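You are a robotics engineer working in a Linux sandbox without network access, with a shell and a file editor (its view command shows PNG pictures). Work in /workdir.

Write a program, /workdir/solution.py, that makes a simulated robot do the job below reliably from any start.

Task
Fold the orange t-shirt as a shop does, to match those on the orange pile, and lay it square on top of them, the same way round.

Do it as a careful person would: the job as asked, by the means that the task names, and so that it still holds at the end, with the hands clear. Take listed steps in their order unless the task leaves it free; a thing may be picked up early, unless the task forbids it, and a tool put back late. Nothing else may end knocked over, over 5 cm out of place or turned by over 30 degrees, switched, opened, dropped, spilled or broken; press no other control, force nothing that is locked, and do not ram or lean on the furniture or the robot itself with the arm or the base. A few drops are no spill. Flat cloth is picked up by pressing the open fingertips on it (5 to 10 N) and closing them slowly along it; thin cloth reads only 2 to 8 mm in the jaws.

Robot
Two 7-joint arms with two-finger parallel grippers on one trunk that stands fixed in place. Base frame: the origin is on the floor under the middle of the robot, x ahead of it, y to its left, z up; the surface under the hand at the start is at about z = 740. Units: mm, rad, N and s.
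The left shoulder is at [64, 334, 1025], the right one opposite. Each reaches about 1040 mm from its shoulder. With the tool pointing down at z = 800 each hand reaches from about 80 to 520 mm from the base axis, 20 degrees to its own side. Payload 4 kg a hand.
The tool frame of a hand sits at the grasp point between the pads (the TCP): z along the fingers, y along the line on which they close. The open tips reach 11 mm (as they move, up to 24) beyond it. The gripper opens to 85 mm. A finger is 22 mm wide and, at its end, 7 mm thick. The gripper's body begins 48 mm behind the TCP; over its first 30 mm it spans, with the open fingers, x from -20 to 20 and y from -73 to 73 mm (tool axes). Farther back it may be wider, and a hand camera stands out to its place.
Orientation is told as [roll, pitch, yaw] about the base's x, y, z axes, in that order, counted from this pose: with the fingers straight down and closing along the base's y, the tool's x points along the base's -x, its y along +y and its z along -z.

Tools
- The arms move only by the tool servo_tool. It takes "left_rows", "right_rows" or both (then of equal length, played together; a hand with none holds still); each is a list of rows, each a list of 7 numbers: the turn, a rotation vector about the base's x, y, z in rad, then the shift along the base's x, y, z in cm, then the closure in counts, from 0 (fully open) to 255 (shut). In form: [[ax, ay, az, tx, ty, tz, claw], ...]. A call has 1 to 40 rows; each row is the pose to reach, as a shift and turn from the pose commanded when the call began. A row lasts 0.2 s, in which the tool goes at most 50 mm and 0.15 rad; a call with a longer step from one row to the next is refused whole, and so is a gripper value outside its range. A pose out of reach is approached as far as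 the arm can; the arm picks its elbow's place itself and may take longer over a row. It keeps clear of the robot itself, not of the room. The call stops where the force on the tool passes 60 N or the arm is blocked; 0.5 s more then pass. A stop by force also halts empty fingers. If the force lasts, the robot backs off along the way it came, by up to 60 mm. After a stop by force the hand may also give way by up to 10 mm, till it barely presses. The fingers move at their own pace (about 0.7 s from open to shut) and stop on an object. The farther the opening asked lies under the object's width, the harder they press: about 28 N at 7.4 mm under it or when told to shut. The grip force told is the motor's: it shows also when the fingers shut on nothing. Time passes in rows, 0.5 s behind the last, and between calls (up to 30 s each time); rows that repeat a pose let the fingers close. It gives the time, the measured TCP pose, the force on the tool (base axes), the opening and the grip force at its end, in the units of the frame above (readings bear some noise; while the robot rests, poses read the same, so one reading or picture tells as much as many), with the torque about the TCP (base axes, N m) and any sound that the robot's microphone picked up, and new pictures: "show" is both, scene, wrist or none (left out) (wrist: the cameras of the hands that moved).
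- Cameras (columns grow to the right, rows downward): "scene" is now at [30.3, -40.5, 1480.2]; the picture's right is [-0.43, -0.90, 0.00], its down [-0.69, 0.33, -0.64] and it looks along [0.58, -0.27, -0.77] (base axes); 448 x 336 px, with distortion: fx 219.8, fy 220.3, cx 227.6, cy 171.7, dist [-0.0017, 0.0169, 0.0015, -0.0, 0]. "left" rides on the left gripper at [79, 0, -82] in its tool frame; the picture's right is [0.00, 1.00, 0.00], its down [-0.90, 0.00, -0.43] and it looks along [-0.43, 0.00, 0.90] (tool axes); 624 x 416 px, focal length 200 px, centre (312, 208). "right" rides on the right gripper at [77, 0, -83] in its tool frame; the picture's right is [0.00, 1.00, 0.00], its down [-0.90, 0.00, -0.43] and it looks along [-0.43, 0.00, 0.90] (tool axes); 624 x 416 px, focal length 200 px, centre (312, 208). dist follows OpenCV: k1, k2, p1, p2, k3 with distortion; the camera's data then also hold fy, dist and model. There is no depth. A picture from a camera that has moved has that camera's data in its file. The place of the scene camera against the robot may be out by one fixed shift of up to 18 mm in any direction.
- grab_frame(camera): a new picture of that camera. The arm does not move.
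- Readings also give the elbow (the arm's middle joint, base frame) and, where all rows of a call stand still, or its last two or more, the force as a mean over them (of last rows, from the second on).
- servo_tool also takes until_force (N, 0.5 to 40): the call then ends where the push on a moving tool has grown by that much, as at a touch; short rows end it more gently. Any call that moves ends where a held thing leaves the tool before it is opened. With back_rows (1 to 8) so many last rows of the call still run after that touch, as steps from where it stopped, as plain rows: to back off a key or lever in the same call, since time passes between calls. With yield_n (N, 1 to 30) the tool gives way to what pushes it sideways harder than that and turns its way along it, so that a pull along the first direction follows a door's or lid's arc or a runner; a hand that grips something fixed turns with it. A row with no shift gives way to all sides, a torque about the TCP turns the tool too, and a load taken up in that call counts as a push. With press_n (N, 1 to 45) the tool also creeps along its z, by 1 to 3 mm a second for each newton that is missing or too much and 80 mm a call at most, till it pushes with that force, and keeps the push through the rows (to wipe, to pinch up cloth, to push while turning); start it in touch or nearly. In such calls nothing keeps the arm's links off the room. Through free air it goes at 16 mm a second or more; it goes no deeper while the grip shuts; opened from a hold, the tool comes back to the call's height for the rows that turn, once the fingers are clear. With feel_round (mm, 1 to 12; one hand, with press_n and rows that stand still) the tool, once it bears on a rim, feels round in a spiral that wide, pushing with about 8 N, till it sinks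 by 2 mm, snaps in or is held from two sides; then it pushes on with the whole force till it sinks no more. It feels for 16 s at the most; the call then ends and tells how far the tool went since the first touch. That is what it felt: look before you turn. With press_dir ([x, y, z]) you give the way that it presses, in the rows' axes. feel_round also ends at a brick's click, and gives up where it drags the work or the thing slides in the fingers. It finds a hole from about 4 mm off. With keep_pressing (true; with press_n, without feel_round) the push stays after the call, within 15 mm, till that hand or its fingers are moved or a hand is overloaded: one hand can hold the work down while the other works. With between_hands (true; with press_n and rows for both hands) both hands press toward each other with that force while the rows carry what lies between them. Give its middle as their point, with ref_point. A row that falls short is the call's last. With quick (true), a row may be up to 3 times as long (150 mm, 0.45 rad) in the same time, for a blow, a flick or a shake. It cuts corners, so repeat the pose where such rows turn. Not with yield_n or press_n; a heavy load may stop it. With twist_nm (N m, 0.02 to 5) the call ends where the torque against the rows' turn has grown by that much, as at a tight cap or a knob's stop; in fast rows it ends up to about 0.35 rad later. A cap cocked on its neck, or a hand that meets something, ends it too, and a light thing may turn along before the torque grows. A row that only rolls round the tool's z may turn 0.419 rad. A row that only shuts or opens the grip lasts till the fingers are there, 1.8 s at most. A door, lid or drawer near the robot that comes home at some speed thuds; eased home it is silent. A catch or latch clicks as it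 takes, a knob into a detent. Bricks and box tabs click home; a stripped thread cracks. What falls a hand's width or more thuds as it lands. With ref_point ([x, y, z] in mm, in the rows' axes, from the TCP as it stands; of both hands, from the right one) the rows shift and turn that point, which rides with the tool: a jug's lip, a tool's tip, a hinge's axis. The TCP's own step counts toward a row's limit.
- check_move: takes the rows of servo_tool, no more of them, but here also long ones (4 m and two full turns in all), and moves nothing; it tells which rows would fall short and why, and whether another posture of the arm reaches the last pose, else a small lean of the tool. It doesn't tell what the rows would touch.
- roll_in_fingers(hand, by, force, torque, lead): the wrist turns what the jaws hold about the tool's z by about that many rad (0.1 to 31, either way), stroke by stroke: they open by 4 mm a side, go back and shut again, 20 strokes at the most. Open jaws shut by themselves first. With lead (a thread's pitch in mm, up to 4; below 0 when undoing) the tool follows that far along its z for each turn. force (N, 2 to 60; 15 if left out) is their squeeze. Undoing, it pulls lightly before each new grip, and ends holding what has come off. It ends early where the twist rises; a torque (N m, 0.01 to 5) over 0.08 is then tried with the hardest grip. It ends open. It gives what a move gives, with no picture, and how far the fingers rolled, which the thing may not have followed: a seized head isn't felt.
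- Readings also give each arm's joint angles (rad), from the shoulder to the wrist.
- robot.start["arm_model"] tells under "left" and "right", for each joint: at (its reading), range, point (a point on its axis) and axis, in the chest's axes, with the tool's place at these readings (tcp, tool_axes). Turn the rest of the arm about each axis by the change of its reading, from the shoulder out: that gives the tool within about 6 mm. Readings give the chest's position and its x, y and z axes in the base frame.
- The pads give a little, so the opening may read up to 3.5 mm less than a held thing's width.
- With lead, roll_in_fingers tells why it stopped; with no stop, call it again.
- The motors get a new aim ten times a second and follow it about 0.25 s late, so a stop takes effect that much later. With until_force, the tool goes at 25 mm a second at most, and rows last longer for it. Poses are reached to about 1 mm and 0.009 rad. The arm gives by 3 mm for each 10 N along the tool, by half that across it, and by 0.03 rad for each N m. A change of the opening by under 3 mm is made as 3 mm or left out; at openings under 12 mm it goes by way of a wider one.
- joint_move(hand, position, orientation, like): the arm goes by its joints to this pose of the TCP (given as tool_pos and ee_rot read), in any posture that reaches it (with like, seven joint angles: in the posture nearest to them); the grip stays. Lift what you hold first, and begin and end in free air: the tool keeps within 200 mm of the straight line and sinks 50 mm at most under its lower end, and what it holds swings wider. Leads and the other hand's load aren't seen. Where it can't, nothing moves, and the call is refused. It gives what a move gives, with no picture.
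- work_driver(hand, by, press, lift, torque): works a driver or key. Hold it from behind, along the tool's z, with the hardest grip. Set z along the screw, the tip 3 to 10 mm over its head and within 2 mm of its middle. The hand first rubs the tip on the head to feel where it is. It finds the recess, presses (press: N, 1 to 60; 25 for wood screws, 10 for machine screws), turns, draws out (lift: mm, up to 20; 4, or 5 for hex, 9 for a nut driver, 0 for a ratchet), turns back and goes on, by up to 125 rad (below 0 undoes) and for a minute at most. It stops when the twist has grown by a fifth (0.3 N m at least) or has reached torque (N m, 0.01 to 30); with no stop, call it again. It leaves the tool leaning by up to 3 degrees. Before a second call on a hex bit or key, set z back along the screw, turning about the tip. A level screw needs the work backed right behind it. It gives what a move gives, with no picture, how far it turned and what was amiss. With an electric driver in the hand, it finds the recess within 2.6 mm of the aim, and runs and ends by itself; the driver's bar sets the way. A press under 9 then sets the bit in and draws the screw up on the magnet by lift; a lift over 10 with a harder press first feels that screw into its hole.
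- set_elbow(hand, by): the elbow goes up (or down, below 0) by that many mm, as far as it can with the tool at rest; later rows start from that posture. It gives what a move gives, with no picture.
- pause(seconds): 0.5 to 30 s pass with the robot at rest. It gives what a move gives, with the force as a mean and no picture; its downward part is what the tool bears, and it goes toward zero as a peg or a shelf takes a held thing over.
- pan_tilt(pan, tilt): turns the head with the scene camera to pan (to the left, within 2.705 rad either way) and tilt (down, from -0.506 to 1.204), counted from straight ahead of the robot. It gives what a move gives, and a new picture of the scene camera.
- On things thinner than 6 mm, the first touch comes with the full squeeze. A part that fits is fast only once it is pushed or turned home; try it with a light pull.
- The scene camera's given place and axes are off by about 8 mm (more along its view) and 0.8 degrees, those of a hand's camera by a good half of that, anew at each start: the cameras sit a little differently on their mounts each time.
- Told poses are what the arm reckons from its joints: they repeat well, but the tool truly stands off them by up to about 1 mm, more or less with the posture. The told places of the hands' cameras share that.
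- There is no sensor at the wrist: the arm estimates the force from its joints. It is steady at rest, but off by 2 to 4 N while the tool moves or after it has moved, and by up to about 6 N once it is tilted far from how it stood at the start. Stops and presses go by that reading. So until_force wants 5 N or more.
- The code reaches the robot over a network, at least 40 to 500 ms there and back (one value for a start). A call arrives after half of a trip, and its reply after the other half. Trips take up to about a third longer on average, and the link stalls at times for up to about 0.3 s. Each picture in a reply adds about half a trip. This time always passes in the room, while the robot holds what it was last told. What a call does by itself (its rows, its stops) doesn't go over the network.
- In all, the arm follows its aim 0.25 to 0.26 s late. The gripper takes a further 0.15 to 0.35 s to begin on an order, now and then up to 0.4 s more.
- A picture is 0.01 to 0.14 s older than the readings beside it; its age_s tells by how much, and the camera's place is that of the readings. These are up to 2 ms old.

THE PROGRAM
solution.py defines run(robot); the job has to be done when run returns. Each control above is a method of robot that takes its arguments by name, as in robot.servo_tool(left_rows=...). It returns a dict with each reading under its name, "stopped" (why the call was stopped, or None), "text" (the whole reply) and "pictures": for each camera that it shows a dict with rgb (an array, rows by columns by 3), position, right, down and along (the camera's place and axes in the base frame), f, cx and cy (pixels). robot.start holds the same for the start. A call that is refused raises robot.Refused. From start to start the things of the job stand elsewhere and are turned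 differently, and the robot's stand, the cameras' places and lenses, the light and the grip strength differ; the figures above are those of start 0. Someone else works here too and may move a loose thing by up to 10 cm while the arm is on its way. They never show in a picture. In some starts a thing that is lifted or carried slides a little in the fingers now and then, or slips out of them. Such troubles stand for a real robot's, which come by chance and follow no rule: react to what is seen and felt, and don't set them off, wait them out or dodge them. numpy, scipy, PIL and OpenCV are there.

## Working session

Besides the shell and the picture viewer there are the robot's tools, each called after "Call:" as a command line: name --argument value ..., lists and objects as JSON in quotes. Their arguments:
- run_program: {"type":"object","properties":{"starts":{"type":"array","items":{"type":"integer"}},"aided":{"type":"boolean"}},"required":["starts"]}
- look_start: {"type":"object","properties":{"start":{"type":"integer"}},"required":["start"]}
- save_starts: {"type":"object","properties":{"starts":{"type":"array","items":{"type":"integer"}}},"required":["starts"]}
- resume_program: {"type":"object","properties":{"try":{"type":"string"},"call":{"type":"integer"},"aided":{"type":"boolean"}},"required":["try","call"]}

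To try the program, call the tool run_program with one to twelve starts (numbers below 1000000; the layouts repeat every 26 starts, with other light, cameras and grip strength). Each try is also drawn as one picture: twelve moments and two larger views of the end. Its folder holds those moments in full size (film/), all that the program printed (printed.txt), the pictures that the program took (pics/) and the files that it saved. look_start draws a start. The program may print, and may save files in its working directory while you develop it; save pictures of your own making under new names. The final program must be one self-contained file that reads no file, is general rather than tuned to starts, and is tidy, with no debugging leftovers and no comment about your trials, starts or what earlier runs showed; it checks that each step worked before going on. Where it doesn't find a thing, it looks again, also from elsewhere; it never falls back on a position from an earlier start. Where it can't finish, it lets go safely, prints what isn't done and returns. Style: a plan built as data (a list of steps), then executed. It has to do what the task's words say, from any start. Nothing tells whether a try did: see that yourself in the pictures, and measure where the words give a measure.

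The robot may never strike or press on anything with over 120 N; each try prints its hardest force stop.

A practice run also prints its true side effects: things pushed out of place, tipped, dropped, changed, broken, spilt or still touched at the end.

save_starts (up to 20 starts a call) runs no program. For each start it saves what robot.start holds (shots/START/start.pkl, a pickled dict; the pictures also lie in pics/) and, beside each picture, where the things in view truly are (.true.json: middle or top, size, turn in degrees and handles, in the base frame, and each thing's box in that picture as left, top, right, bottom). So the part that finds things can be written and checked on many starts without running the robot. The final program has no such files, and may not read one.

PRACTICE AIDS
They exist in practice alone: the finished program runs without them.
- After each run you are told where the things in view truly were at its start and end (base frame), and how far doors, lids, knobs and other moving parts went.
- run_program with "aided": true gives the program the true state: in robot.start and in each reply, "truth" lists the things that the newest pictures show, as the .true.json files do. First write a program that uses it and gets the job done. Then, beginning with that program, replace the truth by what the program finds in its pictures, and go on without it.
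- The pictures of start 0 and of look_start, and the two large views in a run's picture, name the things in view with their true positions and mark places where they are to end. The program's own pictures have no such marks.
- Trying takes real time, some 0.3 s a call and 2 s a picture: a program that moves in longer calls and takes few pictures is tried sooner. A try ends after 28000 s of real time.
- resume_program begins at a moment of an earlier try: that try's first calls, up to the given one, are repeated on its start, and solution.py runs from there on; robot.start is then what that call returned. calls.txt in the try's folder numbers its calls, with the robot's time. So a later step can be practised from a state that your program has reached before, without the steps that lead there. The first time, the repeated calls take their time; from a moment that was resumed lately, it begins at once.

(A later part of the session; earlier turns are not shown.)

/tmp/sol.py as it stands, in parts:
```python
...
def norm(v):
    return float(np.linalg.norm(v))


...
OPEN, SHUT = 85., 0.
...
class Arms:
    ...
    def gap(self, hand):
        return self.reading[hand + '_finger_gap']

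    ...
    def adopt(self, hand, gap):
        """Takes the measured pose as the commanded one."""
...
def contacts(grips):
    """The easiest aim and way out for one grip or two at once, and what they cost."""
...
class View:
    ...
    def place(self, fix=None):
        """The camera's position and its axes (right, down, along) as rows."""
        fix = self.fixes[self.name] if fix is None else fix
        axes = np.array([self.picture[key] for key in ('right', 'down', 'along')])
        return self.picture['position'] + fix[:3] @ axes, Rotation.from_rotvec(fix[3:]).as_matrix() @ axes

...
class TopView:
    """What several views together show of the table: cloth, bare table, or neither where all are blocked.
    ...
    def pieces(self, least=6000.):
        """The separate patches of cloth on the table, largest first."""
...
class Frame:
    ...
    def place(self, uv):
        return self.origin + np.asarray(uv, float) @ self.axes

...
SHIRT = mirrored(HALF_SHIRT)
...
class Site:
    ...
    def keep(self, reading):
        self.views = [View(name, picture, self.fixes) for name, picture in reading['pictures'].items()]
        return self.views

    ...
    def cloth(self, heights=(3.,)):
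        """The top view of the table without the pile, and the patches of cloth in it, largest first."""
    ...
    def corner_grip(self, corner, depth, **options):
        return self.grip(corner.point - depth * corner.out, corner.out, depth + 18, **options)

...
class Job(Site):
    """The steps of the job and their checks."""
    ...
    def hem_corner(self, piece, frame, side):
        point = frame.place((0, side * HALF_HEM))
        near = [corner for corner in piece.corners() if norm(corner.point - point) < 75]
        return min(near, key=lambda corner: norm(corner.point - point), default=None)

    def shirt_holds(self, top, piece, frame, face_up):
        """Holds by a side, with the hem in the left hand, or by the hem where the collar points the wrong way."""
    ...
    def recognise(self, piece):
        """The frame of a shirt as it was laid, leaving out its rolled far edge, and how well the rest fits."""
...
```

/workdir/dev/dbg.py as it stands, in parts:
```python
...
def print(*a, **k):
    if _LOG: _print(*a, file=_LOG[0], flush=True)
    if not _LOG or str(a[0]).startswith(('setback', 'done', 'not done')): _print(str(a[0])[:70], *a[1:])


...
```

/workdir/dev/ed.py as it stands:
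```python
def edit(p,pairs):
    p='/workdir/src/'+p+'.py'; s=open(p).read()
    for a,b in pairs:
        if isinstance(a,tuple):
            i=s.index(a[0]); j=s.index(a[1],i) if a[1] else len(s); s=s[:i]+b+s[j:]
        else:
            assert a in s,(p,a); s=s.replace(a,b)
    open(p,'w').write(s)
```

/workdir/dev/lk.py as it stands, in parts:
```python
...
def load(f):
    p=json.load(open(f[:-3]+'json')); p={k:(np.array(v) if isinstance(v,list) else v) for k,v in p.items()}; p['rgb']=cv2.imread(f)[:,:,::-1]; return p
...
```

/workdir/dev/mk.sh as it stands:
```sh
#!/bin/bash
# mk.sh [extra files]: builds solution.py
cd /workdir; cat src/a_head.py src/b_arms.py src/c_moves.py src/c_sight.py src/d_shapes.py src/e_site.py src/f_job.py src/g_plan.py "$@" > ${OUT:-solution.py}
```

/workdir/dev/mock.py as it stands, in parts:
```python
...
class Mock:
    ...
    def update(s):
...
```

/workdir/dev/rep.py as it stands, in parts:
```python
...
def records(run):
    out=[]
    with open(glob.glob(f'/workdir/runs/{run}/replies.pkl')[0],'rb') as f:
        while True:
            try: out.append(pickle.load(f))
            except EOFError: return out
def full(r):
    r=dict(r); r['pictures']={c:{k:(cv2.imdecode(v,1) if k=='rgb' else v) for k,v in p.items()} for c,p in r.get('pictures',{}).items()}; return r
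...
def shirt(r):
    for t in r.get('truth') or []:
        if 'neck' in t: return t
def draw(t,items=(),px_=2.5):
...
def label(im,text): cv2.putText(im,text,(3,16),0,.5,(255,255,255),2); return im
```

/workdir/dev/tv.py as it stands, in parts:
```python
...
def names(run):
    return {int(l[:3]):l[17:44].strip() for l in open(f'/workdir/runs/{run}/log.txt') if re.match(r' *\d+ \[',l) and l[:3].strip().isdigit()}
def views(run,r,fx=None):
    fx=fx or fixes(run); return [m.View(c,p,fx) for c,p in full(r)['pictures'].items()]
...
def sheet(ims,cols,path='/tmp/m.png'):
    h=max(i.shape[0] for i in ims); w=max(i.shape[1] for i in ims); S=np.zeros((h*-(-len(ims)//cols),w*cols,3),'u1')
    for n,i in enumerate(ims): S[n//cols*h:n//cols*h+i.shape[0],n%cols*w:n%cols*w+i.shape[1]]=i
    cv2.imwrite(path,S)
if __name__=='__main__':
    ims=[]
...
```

```bash
cd /workdir; cat > /tmp/a.py <<'EOF'
import sys; sys.path.insert(0,'/workdir/dev')
from tv import *
R=records('026_start21')
for k,name,kw,r in R:
    if k in(83,88,89,90):
        print(k,{h:(np.round(r[h+'_tool_pos']).tolist(),np.round(np.degrees(r[h+'_ee_rot'])).tolist(),np.round(r[h+'_force']).tolist()) for h in m.HANDS}, len(kw.get('right_rows',[])))
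    if k in(78,84,90): print([t for t in r['truth'] if 'neck' not in t])
print(R[89][3]['text'][:900])
# hang spans
for s in (0,3,4,6,7,13,17,20,21,8,12,19):
    run=f'026_start{s}'; R=records(run); N=names(run); D={x[0]:x[3] for x in R}
    for k,n in N.items():
        if n=='lay_away/stretch' and N[k-1]!='lay_away/stretch' and N.get(k+1)==n:
            a,b=D[k-1],D[k+1]; d=np.array(a['left_tool_pos'])-a['right_tool_pos']
            print(s,k,N[k-1],'horiz %.0f'%np.hypot(*d[:2]),'probed %.0f'%np.linalg.norm(np.array(b['left_tool_pos'])-b['right_tool_pos']),'gaps',a['left_finger_gap'],a['right_finger_gap'],'->',b['left_finger_gap'],b['right_finger_gap'])
EOF
python /tmp/a.py; ls runs/026_start21/film
```

```text
[{'name': 'folded orange t-shirt', 'centre': [516.0, -412.0, 769.0], 'size': [286.0, 372.0, 20.0], 'yaw': -89.0, 'tilt': 0, 'foot_top_z': [760.0, 779.0]}, {'name': 'folded orange t-shirt', 'centre': [522.0, -408.0, 749.0], 'size': [286.0, 372.0, 20.0], 'yaw': -91.0, 'tilt': 0, 'foot_top_z': [736.0, 762.0]}]
83 {'left': ([376.0, 103.0, 1152.0], [-1.0, 20.0, 180.0], [0.0, -0.0, -0.0]), 'right': ([512.0, -402.0, 759.0], [0.0, -12.0, 90.0], [-3.0, -1.0, 2.0])} 10
[{'name': 'folded orange t-shirt', 'centre': [514.0, -247.0, 769.0], 'size': [286.0, 372.0, 20.0], 'yaw': -88.0, 'tilt': 0, 'foot_top_z': [760.0, 779.0]}, {'name': 'folded orange t-shirt', 'centre': [517.0, -245.0, 749.0], 'size': [286.0, 372.0, 20.0], 'yaw': -89.0, 'tilt': 0, 'foot_top_z': [736.0, 762.0]}]
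88 {'left': ([599.0, -65.0, 759.0], [-1.0, 12.0, 91.0], [-1.0, 1.0, 1.0]), 'right': ([607.0, -426.0, 759.0], [1.0, -12.0, 91.0], [-2.0, -1.0, 0.0])} 5
89 {'left': ([384.0, -152.0, 763.0], [3.0, 12.0, -178.0], [0.0, -1.0, 1.0]), 'right': ([701.0, -152.0, 766.0], [-8.0, 16.0, -180.0], [1.0, -0.0, -1.0])} 15
90 {'left': ([388.0, 181.0, 1151.0], [-1.0, 20.0, 180.0], [-0.0, 0.0, 0.0]), 'right': ([390.0, -306.0, 1151.0], [-8.0, 16.0, 179.0], [-1.0, 2.0, -1.0])} 11
[{'name': 'folded orange t-shirt', 'centre': [531.0, -242.0, 769.0], 'size': [286.0, 372.0, 20.0], 'yaw': -13.0, 'tilt': 0, 'foot_top_z': [760.0, 779.0]}, {'name': 'folded orange t-shirt', 'centre': [523.0, -239.0, 749.0], 'size': [286.0, 372.0, 20.0], 'yaw': -18.0, 'tilt': 0, 'foot_top_z': [736.0, 762.0]}]
time: 268.0
left_tool_pos: [384.1, -152.4, 763.3]
left_ee_rot: [0.056, 0.213, -3.114]
left_force: [0.4, -0.6, 0.9]
left_wrist_torque: [0.13, 0.39, 0.15]
left_finger_gap: 85.2
left_gripper_force: 0.0
left_joint angles: [1.326, 0.902, 0.454, 1.543, -0.328, 0.621, -0.827]
left_elbow: [146.0, 8.9, 1284.0]
right_tool_pos: [700.9, -152.5, 765.8]
right_ee_rot: [-0.134, 0.283, -3.138]
right_force: [1.0, -0.2, -0.7]
right_wrist_torque: [0.01, -0.26, 0.19]
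right_finger_gap: 84.9
right_gripper_force: 0.0
right_joint angles: [0.33, 0.942, 0.173, 1.377, -0.393, 0.553, 0.08]
right_elbow: [383.9, -224.0, 1271.1]
left joints allow a turn about the tool's z of: [4.887, -2.793]
right joints allow a turn about the tool's z of: [3.491, -4.014]
chest position: [0.1, 0.0, 1024.7]
chest axes: [[1.0, 0.0, 0.0], [0.0, 1.0, 0.0], [0.0, 0.0, 1.0]]
head pan, tilt: [0.077, 0.85]
0 13 hang/pinch horiz 643 probed 833 gaps 2.4 2.8 -> 2.8 3.5
0 20 open_out/pinch horiz 439 probed 652 gaps 2.4 3.1 -> 1.0 3.1
0 32 hang/pinch horiz 594 probed 761 gaps 2.1 2.8 -> 2.4 3.5
0 39 open_out/pinch horiz 471 probed 699 gaps 2.1 3.1 -> 2.1 3.5
0 58 hang/pinch horiz 601 probed 818 gaps 2.8 3.1 -> 2.8 2.8
3 13 hang/pinch horiz 645 probed 832 gaps 2.3 3.0 -> 1.9 3.4
3 21 open_out/pinch horiz 441 probed 635 gaps 2.3 1.9 -> 2.7 1.9
3 28 open_out/pinch horiz 530 probed 673 gaps 2.3 2.3 -> 2.7 2.3
3 41 open_out/pinch horiz 593 probed 662 gaps 3.4 1.9 -> 2.7 1.9
3 55 open_out/pinch horiz 590 probed 665 gaps 3.0 2.3 -> 2.7 2.3
3 68 open_out/pinch horiz 575 probed 657 gaps 2.3 2.3 -> 2.7 2.7
4 20 hang/pinch horiz 430 probed 663 gaps 2.7 3.0 -> 2.7 3.0
4 27 open_out/pinch horiz 305 probed 350 gaps 3.0 2.7 -> 3.0 3.0
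4 34 open_out/pinch horiz 437 probed 775 gaps 3.0 3.4 -> 2.7 4.2
4 42 open_out/pinch horiz 314 probed 356 gaps 4.2 3.0 -> 4.6 3.0
4 54 hang/pinch horiz 597 probed 756 gaps 2.7 2.3 -> 2.3 3.4
6 20 hang/pinch horiz 630 probed 795 gaps 2.4 4.3 -> 2.4 4.9
6 34 open_out/pinch horiz 576 probed 668 gaps 2.7 3.5 -> 0.0 3.5
6 46 hang/pinch horiz 592 probed 797 gaps 4.3 2.7 -> 4.3 2.7
6 53 open_out/pinch horiz 450 probed 644 gaps 2.7 1.9 -> 4.1 1.9
6 60 open_out/pinch horiz 385 probed 482 gaps 2.7 2.4 -> 2.7 2.4
6 68 open_out/pinch horiz 510 probed 738 gaps 1.9 2.7 -> 2.4 3.5
7 13 hang/pinch horiz 629 probed 835 gaps 2.3 3.2 -> 3.6 3.6
7 23 open_out/pinch horiz 432 probed 841 gaps 2.9 2.3 -> 2.9 1.6
7 35 hang/pinch horiz 636 probed 835 gaps 2.9 2.3 -> 3.6 2.3
7 42 open_out/pinch horiz 438 probed 636 gaps 2.9 2.3 -> 3.6 2.3
7 49 open_out/pinch horiz 304 probed 469 gaps 3.2 1.6 -> 3.2 1.6
7 56 open_out/pinch horiz 339 probed 468 gaps 3.6 3.2 -> 3.6 2.3
13 13 hang/pinch horiz 652 probed 817 gaps 2.3 3.1 -> 2.3 3.1
13 27 open_out/pinch horiz 580 probed 663 gaps 3.1 3.1 -> 2.3 3.1
13 40 open_out/pinch horiz 590 probed 664 gaps 3.5 2.3 -> 2.7 3.1
13 53 open_out/pinch horiz 579 probed 646 gaps 3.1 2.3 -> 3.5 2.7
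13 66 open_out/pinch horiz 563 probed 650 gaps 2.7 2.3 -> 2.7 2.7
17 22 hang/pinch horiz 609 probed 789 gaps 2.4 3.6 -> 3.1 3.6
20 15 hang/pinch horiz 615 probed 825 gaps 2.5 3.2 -> 2.5 4.0
20 22 open_out/pinch horiz 424 probed 604 gaps 2.9 2.2 -> 3.2 2.2
20 31 open_out/pinch horiz 266 probed 344 gaps 1.4 2.2 -> 2.2 2.2
20 38 open_out/pinch horiz 471 probed 600 gaps 2.2 2.2 -> 2.2 1.4
20 52 hang/pinch horiz 587 probed 807 gaps 2.5 2.9 -> 2.9 3.2
20 59 open_out/pinch horiz 505 probed 628 gaps 2.2 2.9 -> 2.2 4.0
21 13 hang/pinch horiz 664 probed 839 gaps 2.1 2.7 -> 2.4 3.3
21 37 open_out/pinch horiz 579 probed 650 gaps 3.3 3.3 -> 2.1 3.6
21 54 open_out/pinch horiz 574 probed 655 gaps 2.7 2.7 -> 3.9 3.3
8 19 hang/pinch horiz 684 probed 837 gaps 2.4 2.9 -> 2.9 3.1
8 34 open_out/pinch horiz 563 probed 676 gaps 2.4 3.6 -> 2.4 3.6
8 47 open_out/pinch horiz 590 probed 655 gaps 3.1 1.9 -> 2.9 1.9
8 60 open_out/pinch horiz 581 probed 652 gaps 2.4 3.1 -> 2.4 3.6
12 13 hang/pinch horiz 683 probed 837 gaps 2.8 2.8 -> 2.8 2.8
19 13 hang/pinch horiz 634 probed 823 gaps 2.8 3.5 -> 3.1 3.5
19 20 open_out/pinch horiz 459 probed 635 gaps 2.1 1.8 -> 2.1 1.8
19 29 open_out/pinch horiz 330 probed 490 gaps 2.1 2.8 -> 2.1 2.8
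19 43 open_out/pinch horiz 527 probed 654 gaps 2.4 2.1 -> 2.4 2.1
00_0s.png
01_18s.png
02_51s.png
03_74s.png
04_100s.png
05_112s.png
06_149s.png
07_167s.png
08_195s.png
09_214s.png
10_271s.png
11_282s.png
```

View /workdir/runs/026_start21/film.png

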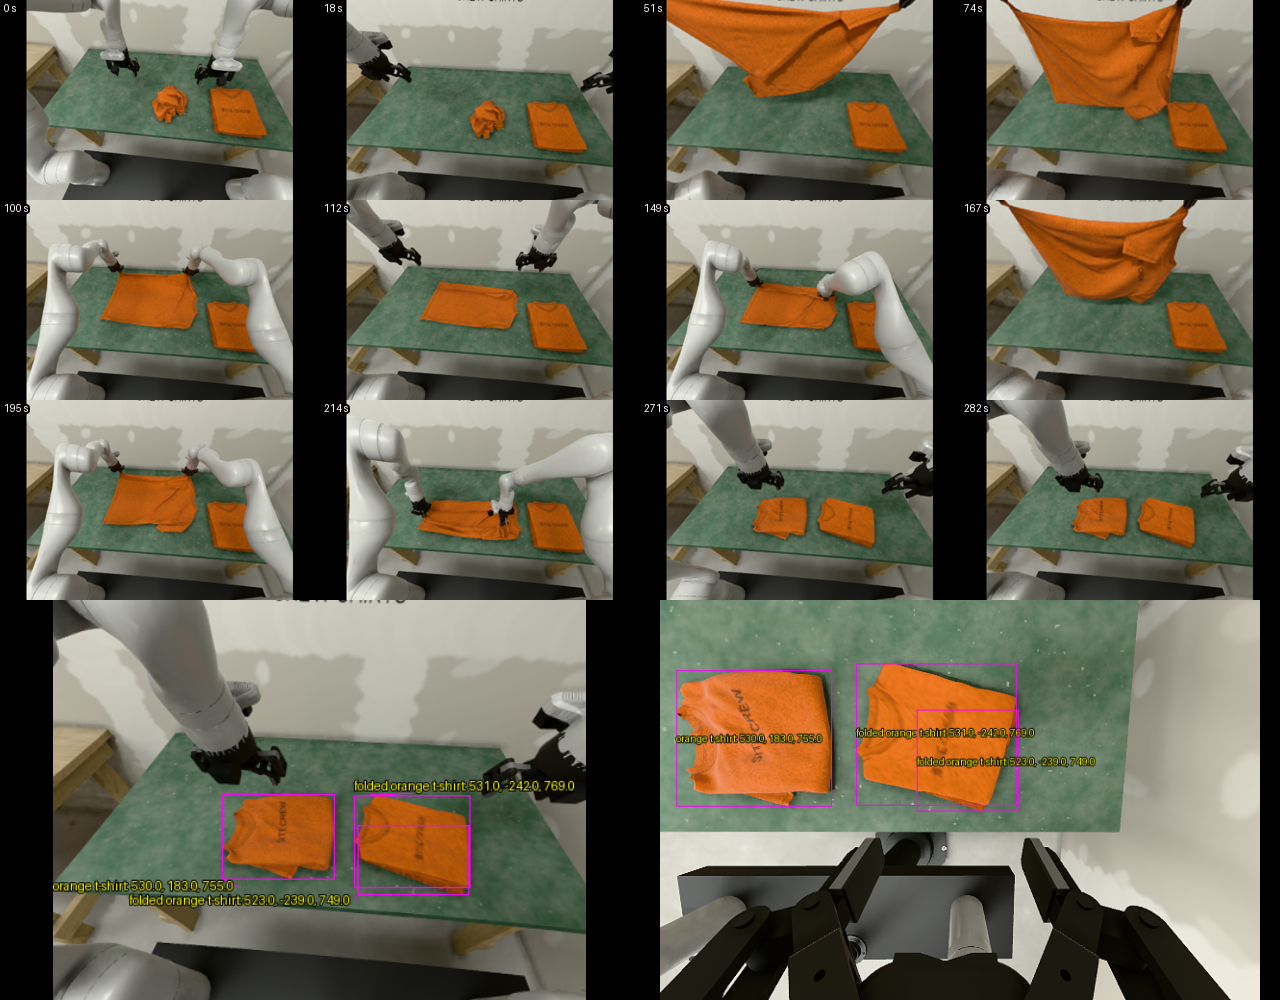

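```bash
cd /workdir; cat > /tmp/a.py <<'EOF'
import sys; sys.path.insert(0,'/workdir/dev')
from tv import *
R=records('026_start21'); D={x[0]:x[3] for x in R}
ims=[]
for k,c in ((66,'right'),(70,'right'),(72,'right'),(72,'left'),(77,'left'),(77,'right')):
    ims.append(label(cv2.resize(full(D[k])['pictures'][c]['rgb'][:,:,::-1],None,fx=1.05,fy=1.05),f'{k} {c}'))
sheet(ims,3)
EOF
python /tmp/a.py
```

```text
(no output)
```

View /tmp/m.png

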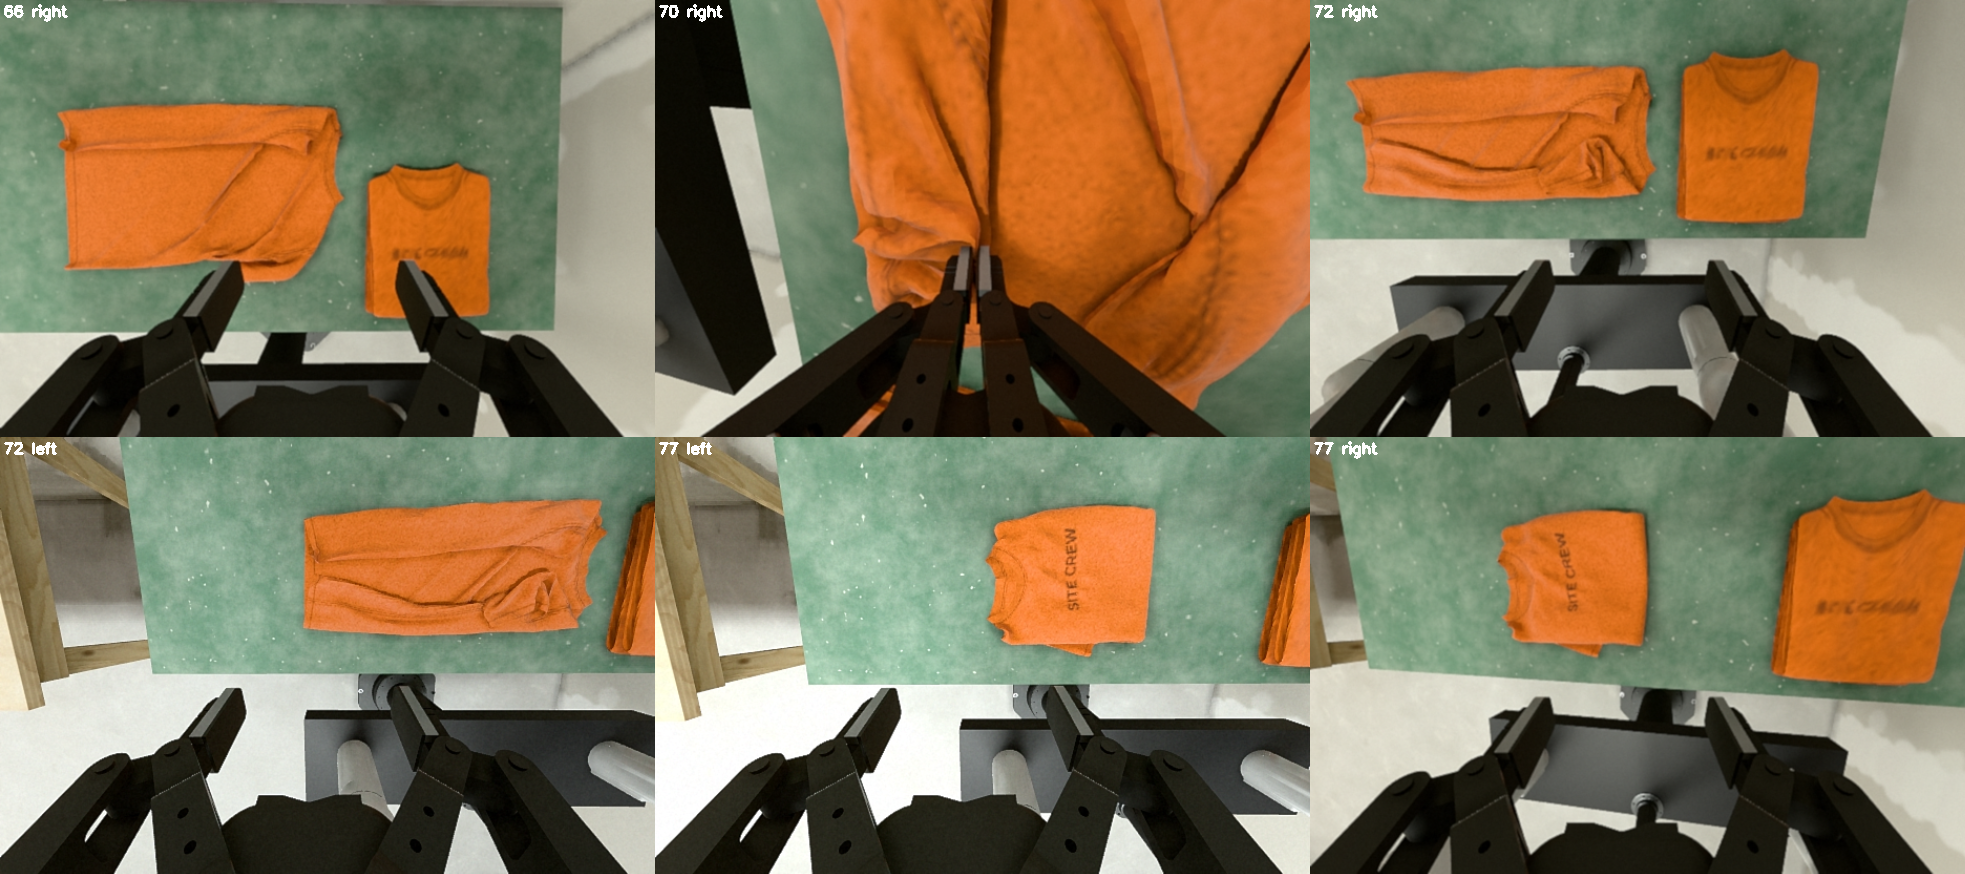

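```bash
cd /workdir; cat > /tmp/a.py <<'EOF'
import sys; sys.path.insert(0,'/workdir/dev')
from tv import *
R=records('026_start21'); D={x[0]:x[3] for x in R}
for k in (66,72,77): print(shirt(D[k]))
run='026_start21'
for k in (72,77,90):
  V=views(run,D[k])
  for hs in ((3.,),(4.,28.),(3.,14.),(14.,)):
    out=[]
    for vs in [V]+[[v] for v in V]:
        t=m.TopView(vs,np.array([330,-230. if k==72 else -10]),np.array([760,520.]),hs); P=t.pieces()
        if P: p=P[0].points; out.append(f'{vs[0].name if len(vs)==1 else "all"} x {p[:,0].min():.0f}..{p[:,0].max():.0f} y {p[:,1].min():.0f}..{p[:,1].max():.0f}')
    print(k,hs,' | '.join(out))
EOF
python /tmp/a.py; which gcc cc; python -c "import mujoco" 2>&1 | tail -1
```

```text
{'name': 'orange t-shirt', 'centre': [657.0, 93.0, 747.0], 'corners': [[441.0, -107.0, 759.0], [824.0, -192.0, 754.0], [813.0, 452.0, 744.0], [442.0, 445.0, 746.0]], 'top_z': 778.0, 'own_corners': [[496.0, 449.0, 742.0], [756.0, 443.0, 747.0], [798.0, -125.0, 754.0], [467.0, -38.0, 741.0]], 'lies_open': 0.71, 'neck': [687.0, -192.0, 746.0]}
{'name': 'orange t-shirt', 'centre': [522.0, 91.0, 749.0], 'corners': [[403.0, -184.0, 750.0], [663.0, -186.0, 753.0], [640.0, 451.0, 744.0], [402.0, 456.0, 754.0]], 'top_z': 778.0, 'own_corners': [[466.0, 447.0, 751.0], [582.0, 442.0, 747.0], [634.0, -120.0, 754.0], [460.0, -92.0, 770.0]], 'lies_open': 0.51, 'neck': [524.0, -193.0, 745.0]}
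{'name': 'orange t-shirt', 'centre': [530.0, 183.0, 755.0], 'corners': [[392.0, 32.0, 758.0], [675.0, 35.0, 751.0], [656.0, 364.0, 752.0], [402.0, 355.0, 759.0]], 'top_z': 786.0, 'own_corners': [[484.0, 299.0, 750.0], [601.0, 291.0, 747.0], [638.0, 288.0, 757.0], [378.0, 166.0, 741.0]], 'lies_open': 0.29, 'neck': [522.0, 368.0, 742.0]}
72 (3.0,) all x 379..676 y -219..465 | scene x 379..684 y -219..469 | right x 379..676 y -218..478 | left x 381..676 y -223..459
72 (4.0, 28.0) all x 381..664 y -199..450 | scene x 379..664 y -211..453 | right x 381..664 y -216..445 | left x 381..664 y -193..456
72 (3.0, 14.0) all x 381..671 y -210..460 | scene x 379..674 y -216..461 | right x 381..671 y -217..464 | left x 381..669 y -209..458
72 (14.0,) all x 379..671 y -210..460 | scene x 375..674 y -216..461 | right x 381..671 y -217..464 | left x 381..669 y -209..458
77 (3.0,) all x 356..696 y 14..393 | scene x 357..714 y 14..396 | right x 356..696 y 16..397 | left x 356..696 y 6..391
77 (4.0, 28.0) all x 361..684 y 21..383 | scene x 356..691 y 14..384 | right x 361..684 y 16..376 | left x 361..684 y 24..388
77 (3.0, 14.0) all x 359..691 y 16..389 | scene x 357..704 y 14..390 | right x 359..691 y 16..388 | left x 359..691 y 14..390
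77 (14.0,) all x 357..691 y 16..389 | scene x 354..704 y 14..390 | right x 358..691 y 14..388 | left x 359..691 y 14..391
90 (3.0,) all x 356..696 y 16..396 | scene x 356..714 y 13..395 | right x 356..697 y 16..406 | left x 357..696 y 14..394
90 (4.0, 28.0) all x 361..684 y 19..379 | scene x 356..691 y 14..382 | right x 364..684 y 16..371 | left x 361..684 y 21..383
90 (3.0, 14.0) all x 359..691 y 16..389 | scene x 356..704 y 14..389 | right x 359..691 y 16..390 | left x 359..691 y 16..389
90 (14.0,) all x 359..691 y 14..389 | scene x 352..704 y 14..389 | right x 359..691 y 9..391 | left x 359..691 y 16..389which: no gcc in (/usr/local/sbin:/usr/local/bin:/usr/sbin:/usr/bin:/sbin:/bin)
which: no cc in (/usr/local/sbin:/usr/local/bin:/usr/sbin:/usr/bin:/sbin:/bin)
```

```bash
cd /workdir; awk -v a=22 -v b=28 '{n=$1+0; if ($2 ~ /^\[/) on=(n>=a&&n<=b)} on' runs/026_start7/log.txt | cut -c1-200; cat > /tmp/a.py <<'EOF'
import sys; sys.path.insert(0,'/workdir/dev')
from tv import *
import collections
for s in (0,3,4,6,7,13,17,20,21,8,12,19):
    R=records(f'026_start{s}')
    print(s,[sorted(collections.Counter(x[3][h+'_finger_gap'] for x in R if 'refused' not in x[3] and x[3][h+'_finger_gap']<10).items()) for h in m.HANDS])
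R=records('026_start7')
for k,n,kw,r in R:
    if k in(20,22,23,24,25): print(k,[l for l in r['text'].split('\n') if not re.match(r'(left|right)[_ ](tool|ee|force|wrist|joint|elbow)|chest|head|time',l)])
EOF
python /tmp/a.py | cut -c1-420
```

```text
 22 [ 902| 85.9] open_out/pinch              l[869, 558, 789] F1 g2.9  
 23 [ 986| 89.7] lay_away/stretch            l[504, 347, 1399] F2 g2.9 r[502, -87, 1396] F3 g1.6  
 24 [1133| 98.8] lay_away/stretch            l[505, 551, 1398] F2 g2.9 r[502, -290, 1397] F2 g1.6  
      . stretch 773 
 25 [1263|104.2] open_out/lay_away           l[867, 590, 870] F1 g2.9 r[868, -180, 871] F1 g1.6  pic
 26 [1309|106.4] _run_code/open_out          l[867, 589, 790] F2 g2.9 r[868, -180, 791] F4 g1.6  
 27 [1362|110.6] open_out/look               l[536, 381, 1151] F1 g85.1 r[537, -180, 1151] F4 g84.8  pic
 28 [1367|114.5] hang/pinch                  l[357, 676, 841] F0 g41.9  
0 [[(0.0, 1), (1.0, 1), (2.1, 11), (2.4, 15), (2.8, 8), (3.1, 3), (3.5, 1)], [(0.3, 1), (1.8, 2), (2.8, 15), (3.1, 6), (3.5, 3)]]
3 [[(1.9, 6), (2.3, 26), (2.7, 6), (3.0, 6), (3.4, 1)], [(1.9, 15), (2.3, 11), (2.7, 10), (3.0, 4), (3.4, 1)]]
4 [[(1.9, 2), (2.3, 6), (2.7, 17), (3.0, 10), (3.4, 1), (4.2, 3), (4.6, 1)], [(1.9, 2), (2.3, 9), (2.7, 6), (3.0, 9), (3.4, 5), (4.2, 1)]]
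6 [[(0.0, 1), (1.9, 3), (2.4, 12), (2.7, 12), (3.2, 1), (4.1, 1), (4.3, 9)], [(1.9, 8), (2.4, 8), (2.7, 5), (3.2, 1), (3.5, 5), (4.3, 4), (4.9, 1)]]
7 [[(0.0, 1), (2.3, 6), (2.9, 16), (3.2, 8), (3.6, 8)], [(1.6, 9), (2.0, 1), (2.3, 16), (3.2, 5), (3.6, 1)]]
13 [[(1.6, 1), (2.3, 18), (2.7, 10), (3.1, 12), (3.5, 5)], [(2.0, 3), (2.3, 23), (2.7, 8), (3.1, 8)]]
17 [[(0.0, 1), (1.9, 4), (2.4, 21), (2.9, 6), (3.1, 6), (3.6, 1)], [(0.4, 2), (1.9, 3), (2.4, 6), (2.9, 8), (3.1, 7), (3.6, 8)]]
20 [[(0.0, 1), (0.7, 1), (1.4, 5), (2.2, 14), (2.5, 14), (2.9, 5), (3.2, 1), (4.3, 1)], [(0.0, 1), (1.4, 7), (2.2, 10), (2.5, 1), (2.9, 5), (3.2, 7), (4.0, 2)]]
21 [[(2.1, 14), (2.4, 15), (2.7, 3), (3.3, 9), (3.6, 3), (3.9, 1)], [(2.1, 7), (2.4, 2), (2.7, 12), (3.3, 11), (3.6, 6), (5.1, 3)]]
8 [[(0.0, 1), (1.9, 8), (2.4, 25), (2.9, 6), (3.1, 2)], [(1.9, 15), (2.9, 15), (3.1, 3), (3.6, 6)]]
12 [[(2.4, 14), (2.8, 15), (3.2, 4), (4.4, 1), (4.8, 7)], [(2.4, 14), (2.8, 18), (3.2, 4), (3.6, 1)]]
19 [[(2.1, 11), (2.4, 15), (2.8, 8), (3.1, 5)], [(0.0, 1), (1.8, 5), (2.1, 14), (2.4, 2), (2.8, 7), (3.5, 5)]]
20 ['left_finger_gap: 0.0', 'left_gripper_force: 32.9', 'right_finger_gap: 2.3', 'right_gripper_force: 7.8', 'stopped in row 12 (left hand): the held thing left the tool; the commanded pose is now the measured one']
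22 ['left_finger_gap: 2.9', 'left_gripper_force: 40.3', 'right_finger_gap: 2.3', 'right_gripper_force: 8.0']
23 ['left_finger_gap: 2.9', 'left_gripper_force: 41.7', 'right_finger_gap: 1.6', 'right_gripper_force: 0.1']
24 ['left_finger_gap: 2.9', 'left_gripper_force: 40.8', 'right_finger_gap: 1.6', 'right_gripper_force: 0.1']
25 ['left_finger_gap: 2.9', 'left_gripper_force: 40.9', 'right_finger_gap: 1.6', 'right_gripper_force: 0.0']
```

```bash
cd /workdir; cat > /tmp/e.py <<'EOF'
import sys; sys.path.insert(0,'dev')
from ed import edit
edit('b_arms',[("""                self.adopt(hand, SHUT if hand in self.holding else self.gap(hand))""",
"""                self.adopt(hand, SHUT if self.gap(hand) < 12 else self.gap(hand))""")])
EOF
python /tmp/e.py; cat >> dev/tv.py <<'EOF'
def job_at(run,k,R=None):
    """A Job as it stood at call k (pile and table from the last saved state before it)."""
    R=R or records(run); fs=sorted((int(re.findall(r'(\d+)\.pkl',p)[0]),p) for p in glob.glob(f'/workdir/runs/{run}/state_*.pkl'))
    st=pickle.load(open([p for n,p in fs if n<=k][-1],'rb'))[1]
    def rich(v):
        if isinstance(v,tuple) and len(v)==3 and isinstance(v[0],str) and v[0]=='@':
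            o=object.__new__(getattr(m,v[1])); o.__dict__.update(rich(v[2])); return o
        return {a:rich(b) for a,b in v.items()} if isinstance(v,dict) else v
    r=[x for x in R if x[0]==k][0][3]
    class Rb: start=full(r); Refused=Refused
    j=m.Job(Rb); j.__dict__.update(rich(st)['job']); j.keep(Rb.start); j.truth=shirt(r); return j
EOF
python - <<'EOF'
s=open('/workdir/dev/tv.py').read(); i=s.index("if __name__"); j=s.index("def job_at"); open('/workdir/dev/tv.py','w').write(s[:i]+s[j:]+s[i:j])
EOF
cat > /tmp/a.py <<'EOF'
import sys; sys.path.insert(0,'/workdir/dev')
from tv import *
ims=[]
for s,ks in {0:(17,36,62),3:(17,),7:(17,39,46),19:(17,24),20:(19,26,42,56,63),4:(24,38,58),6:(24,50,57,64),13:(17,),17:(26,),21:(17,)}.items():
    run=f'026_start{s}'; R=records(run)
    for k in ks:
        j=job_at(run,k,R); j.shirt=None; t,(p,*_)=j.cloth(); fr,sc=j.recognise(p)
        T=j.truth; t=m.TopView(j.views,np.array([250,j.middle-520]),np.array([1050,j.middle+600]))
        items=[('ring',np.array(T['own_corners'])[:2],(255,0,0)),('ring',np.array(T['own_corners'])[2:],(0,255,255))]
        if fr: items.append(('poly',fr.place(m.SHIRT.polygon),(255,255,255)))
        ims.append(label(cv2.resize(draw(t,items),None,fx=.74,fy=.74,interpolation=cv2.INTER_AREA),f'{s}#{k} a{p.area/m.SHIRT.area:.2f} s{sc:.2f}'))
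sheet(ims,6)
EOF
python /tmp/a.py
```

```text
(no output)
```

View /tmp/m.png

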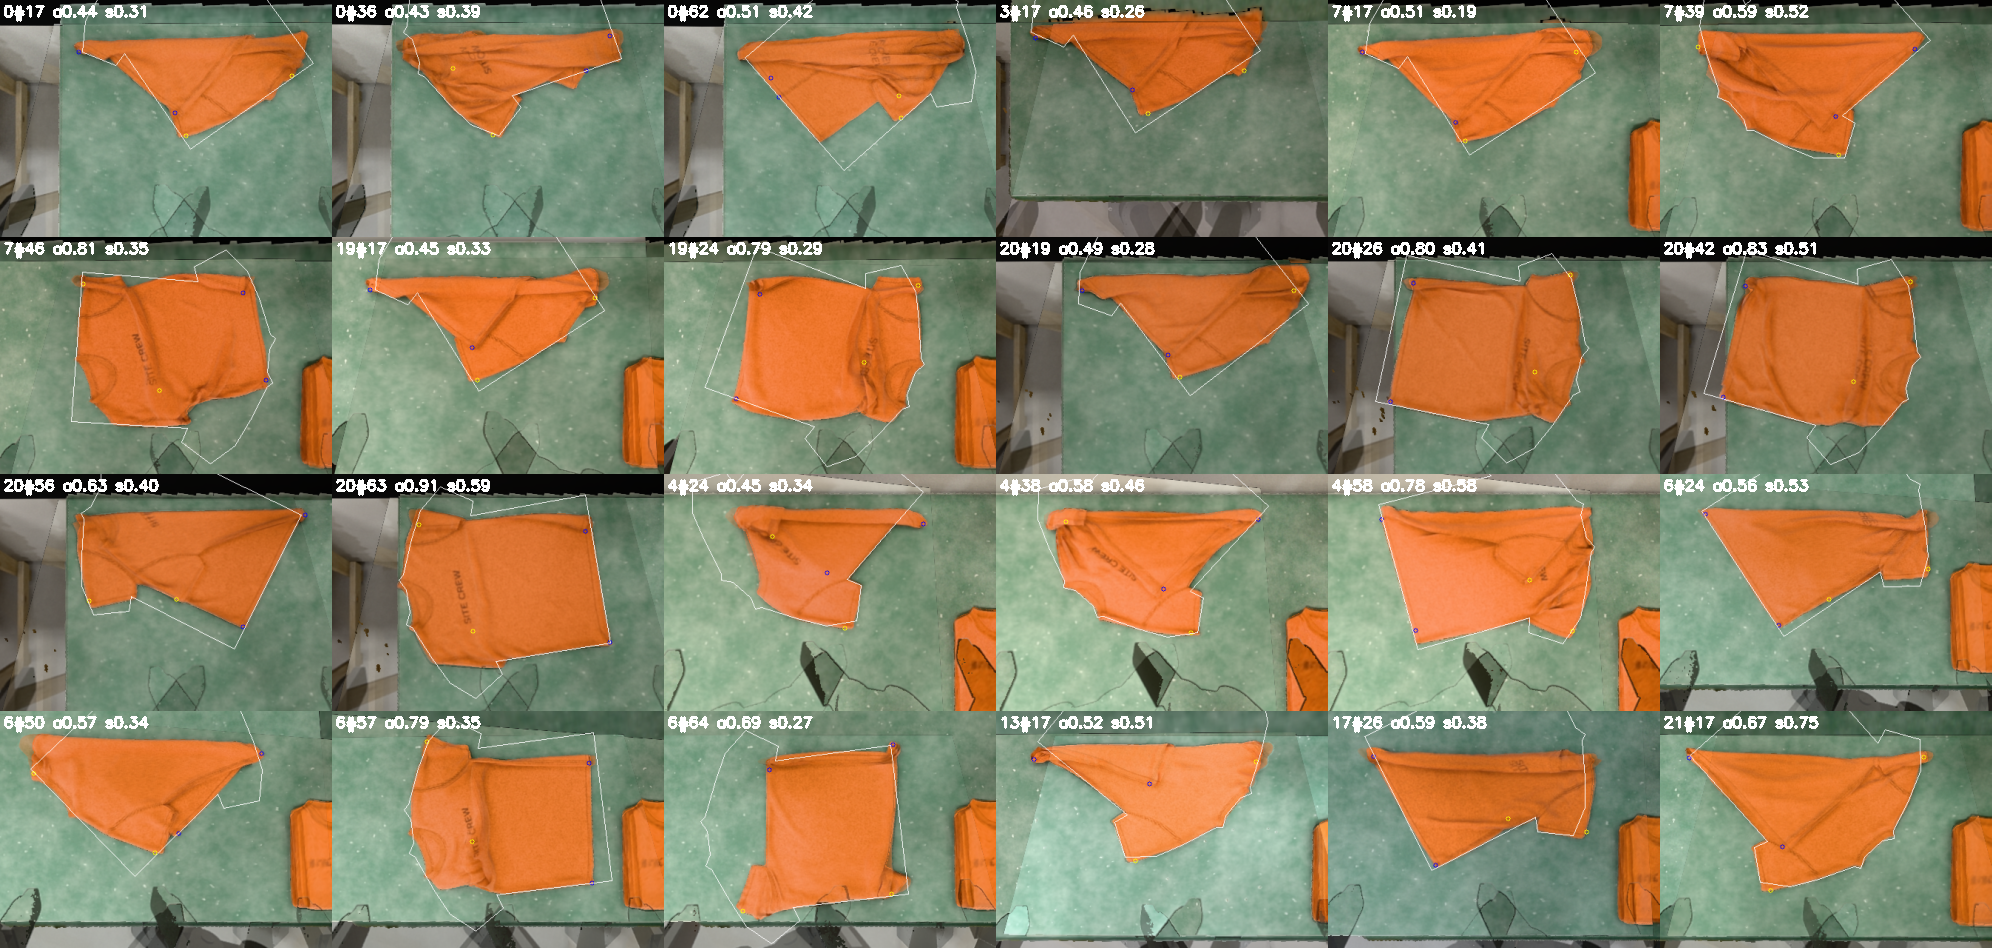

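```bash
cd /workdir; cat > /tmp/a.py <<'EOF'
import sys; sys.path.insert(0,'/workdir/dev')
from tv import *
for s,k in ((20,26),(20,42),(4,38),(7,39),(20,56)):
    j=job_at(f'026_start{s}',k); j.shirt=None; t,(p,*_)=j.cloth(); fr,sc=j.recognise(p)
    print(s,k,j.low,j.high,j.middle,fr.origin,fr.angle,j.truth['own_corners'])
    for side in (1,-1):
        h=j.hem_corner(p,fr,side); print(side,h and h.point, h and m.contacts({'left':j.corner_grip(h,30.)})[1], h and m.contacts({'right':j.corner_grip(h,30.)})[1])
    print([(h.kind,round(h.cost)) for h in j.shirt_holds(t,p,fr,True)])
EOF
python /tmp/a.py
```

```text
20 26 [  185. -1240.] [977.5 342.5] -26.5 [740.3781451  358.64551374] -102.21735486916825 [[892.0, 284.0, 766.0], [492.0, 361.0, 741.0], [592.0, -126.0, 744.0], [919.0, -246.0, 765.0]]
1 None None None
-1 [489.39011733 375.17519979] 200.03686298471808 200.39082414632804
[('side', 191)]
20 42 [  185. -1240.] [977.5 342.5] -26.5 [762.50492343 351.51642316] -106.62700777941438 [[882.0, 283.0, 749.0], [507.0, 358.0, 752.0], [561.0, -81.0, 741.0], [898.0, -274.0, 767.0]]
1 None None None
-1 [501.65401359 370.89784679] 200.0524856934387 200.37817498414893
[('side', 191)]
4 38 [ 185.  -242.5] [ 977.5 1340. ] 408.40165971526324 [1109.29475295  273.07437875] 137.80239614251684 [[894.0, 121.0, 742.0], [659.0, 440.0, 749.0], [887.0, 772.0, 783.0], [512.0, 349.0, 751.0]]
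1 [912.77497818 108.95280557] 0.8441084302222162 24.963797715249193
-1 None None None
[]
7 39 [ 232.5 -790. ] [1025.   792.5] 100.0 [1102.88451519  -47.95410074] 131.11966665334091 [[654.0, 104.0, 748.0], [882.0, -162.0, 742.0], [526.0, 94.0, 745.0], [890.0, 570.0, 744.0]]
1 [ 925.51317598 -191.73264803] 70.57389865913447 0.6437044011554489
-1 None None None
[]
20 56 [  185. -1240.] [977.5 342.5] -26.5 [ 683.38295029 -333.25156031] 63.410924917500644 [[911.0, -459.0, 749.0], [532.0, -249.0, 755.0], [621.0, 272.0, 750.0], [625.0, -25.0, 750.0]]
1 None None None
-1 [ 918.07323062 -459.21540755] 2461.1408241406803 0.6935746320112994
[]
```

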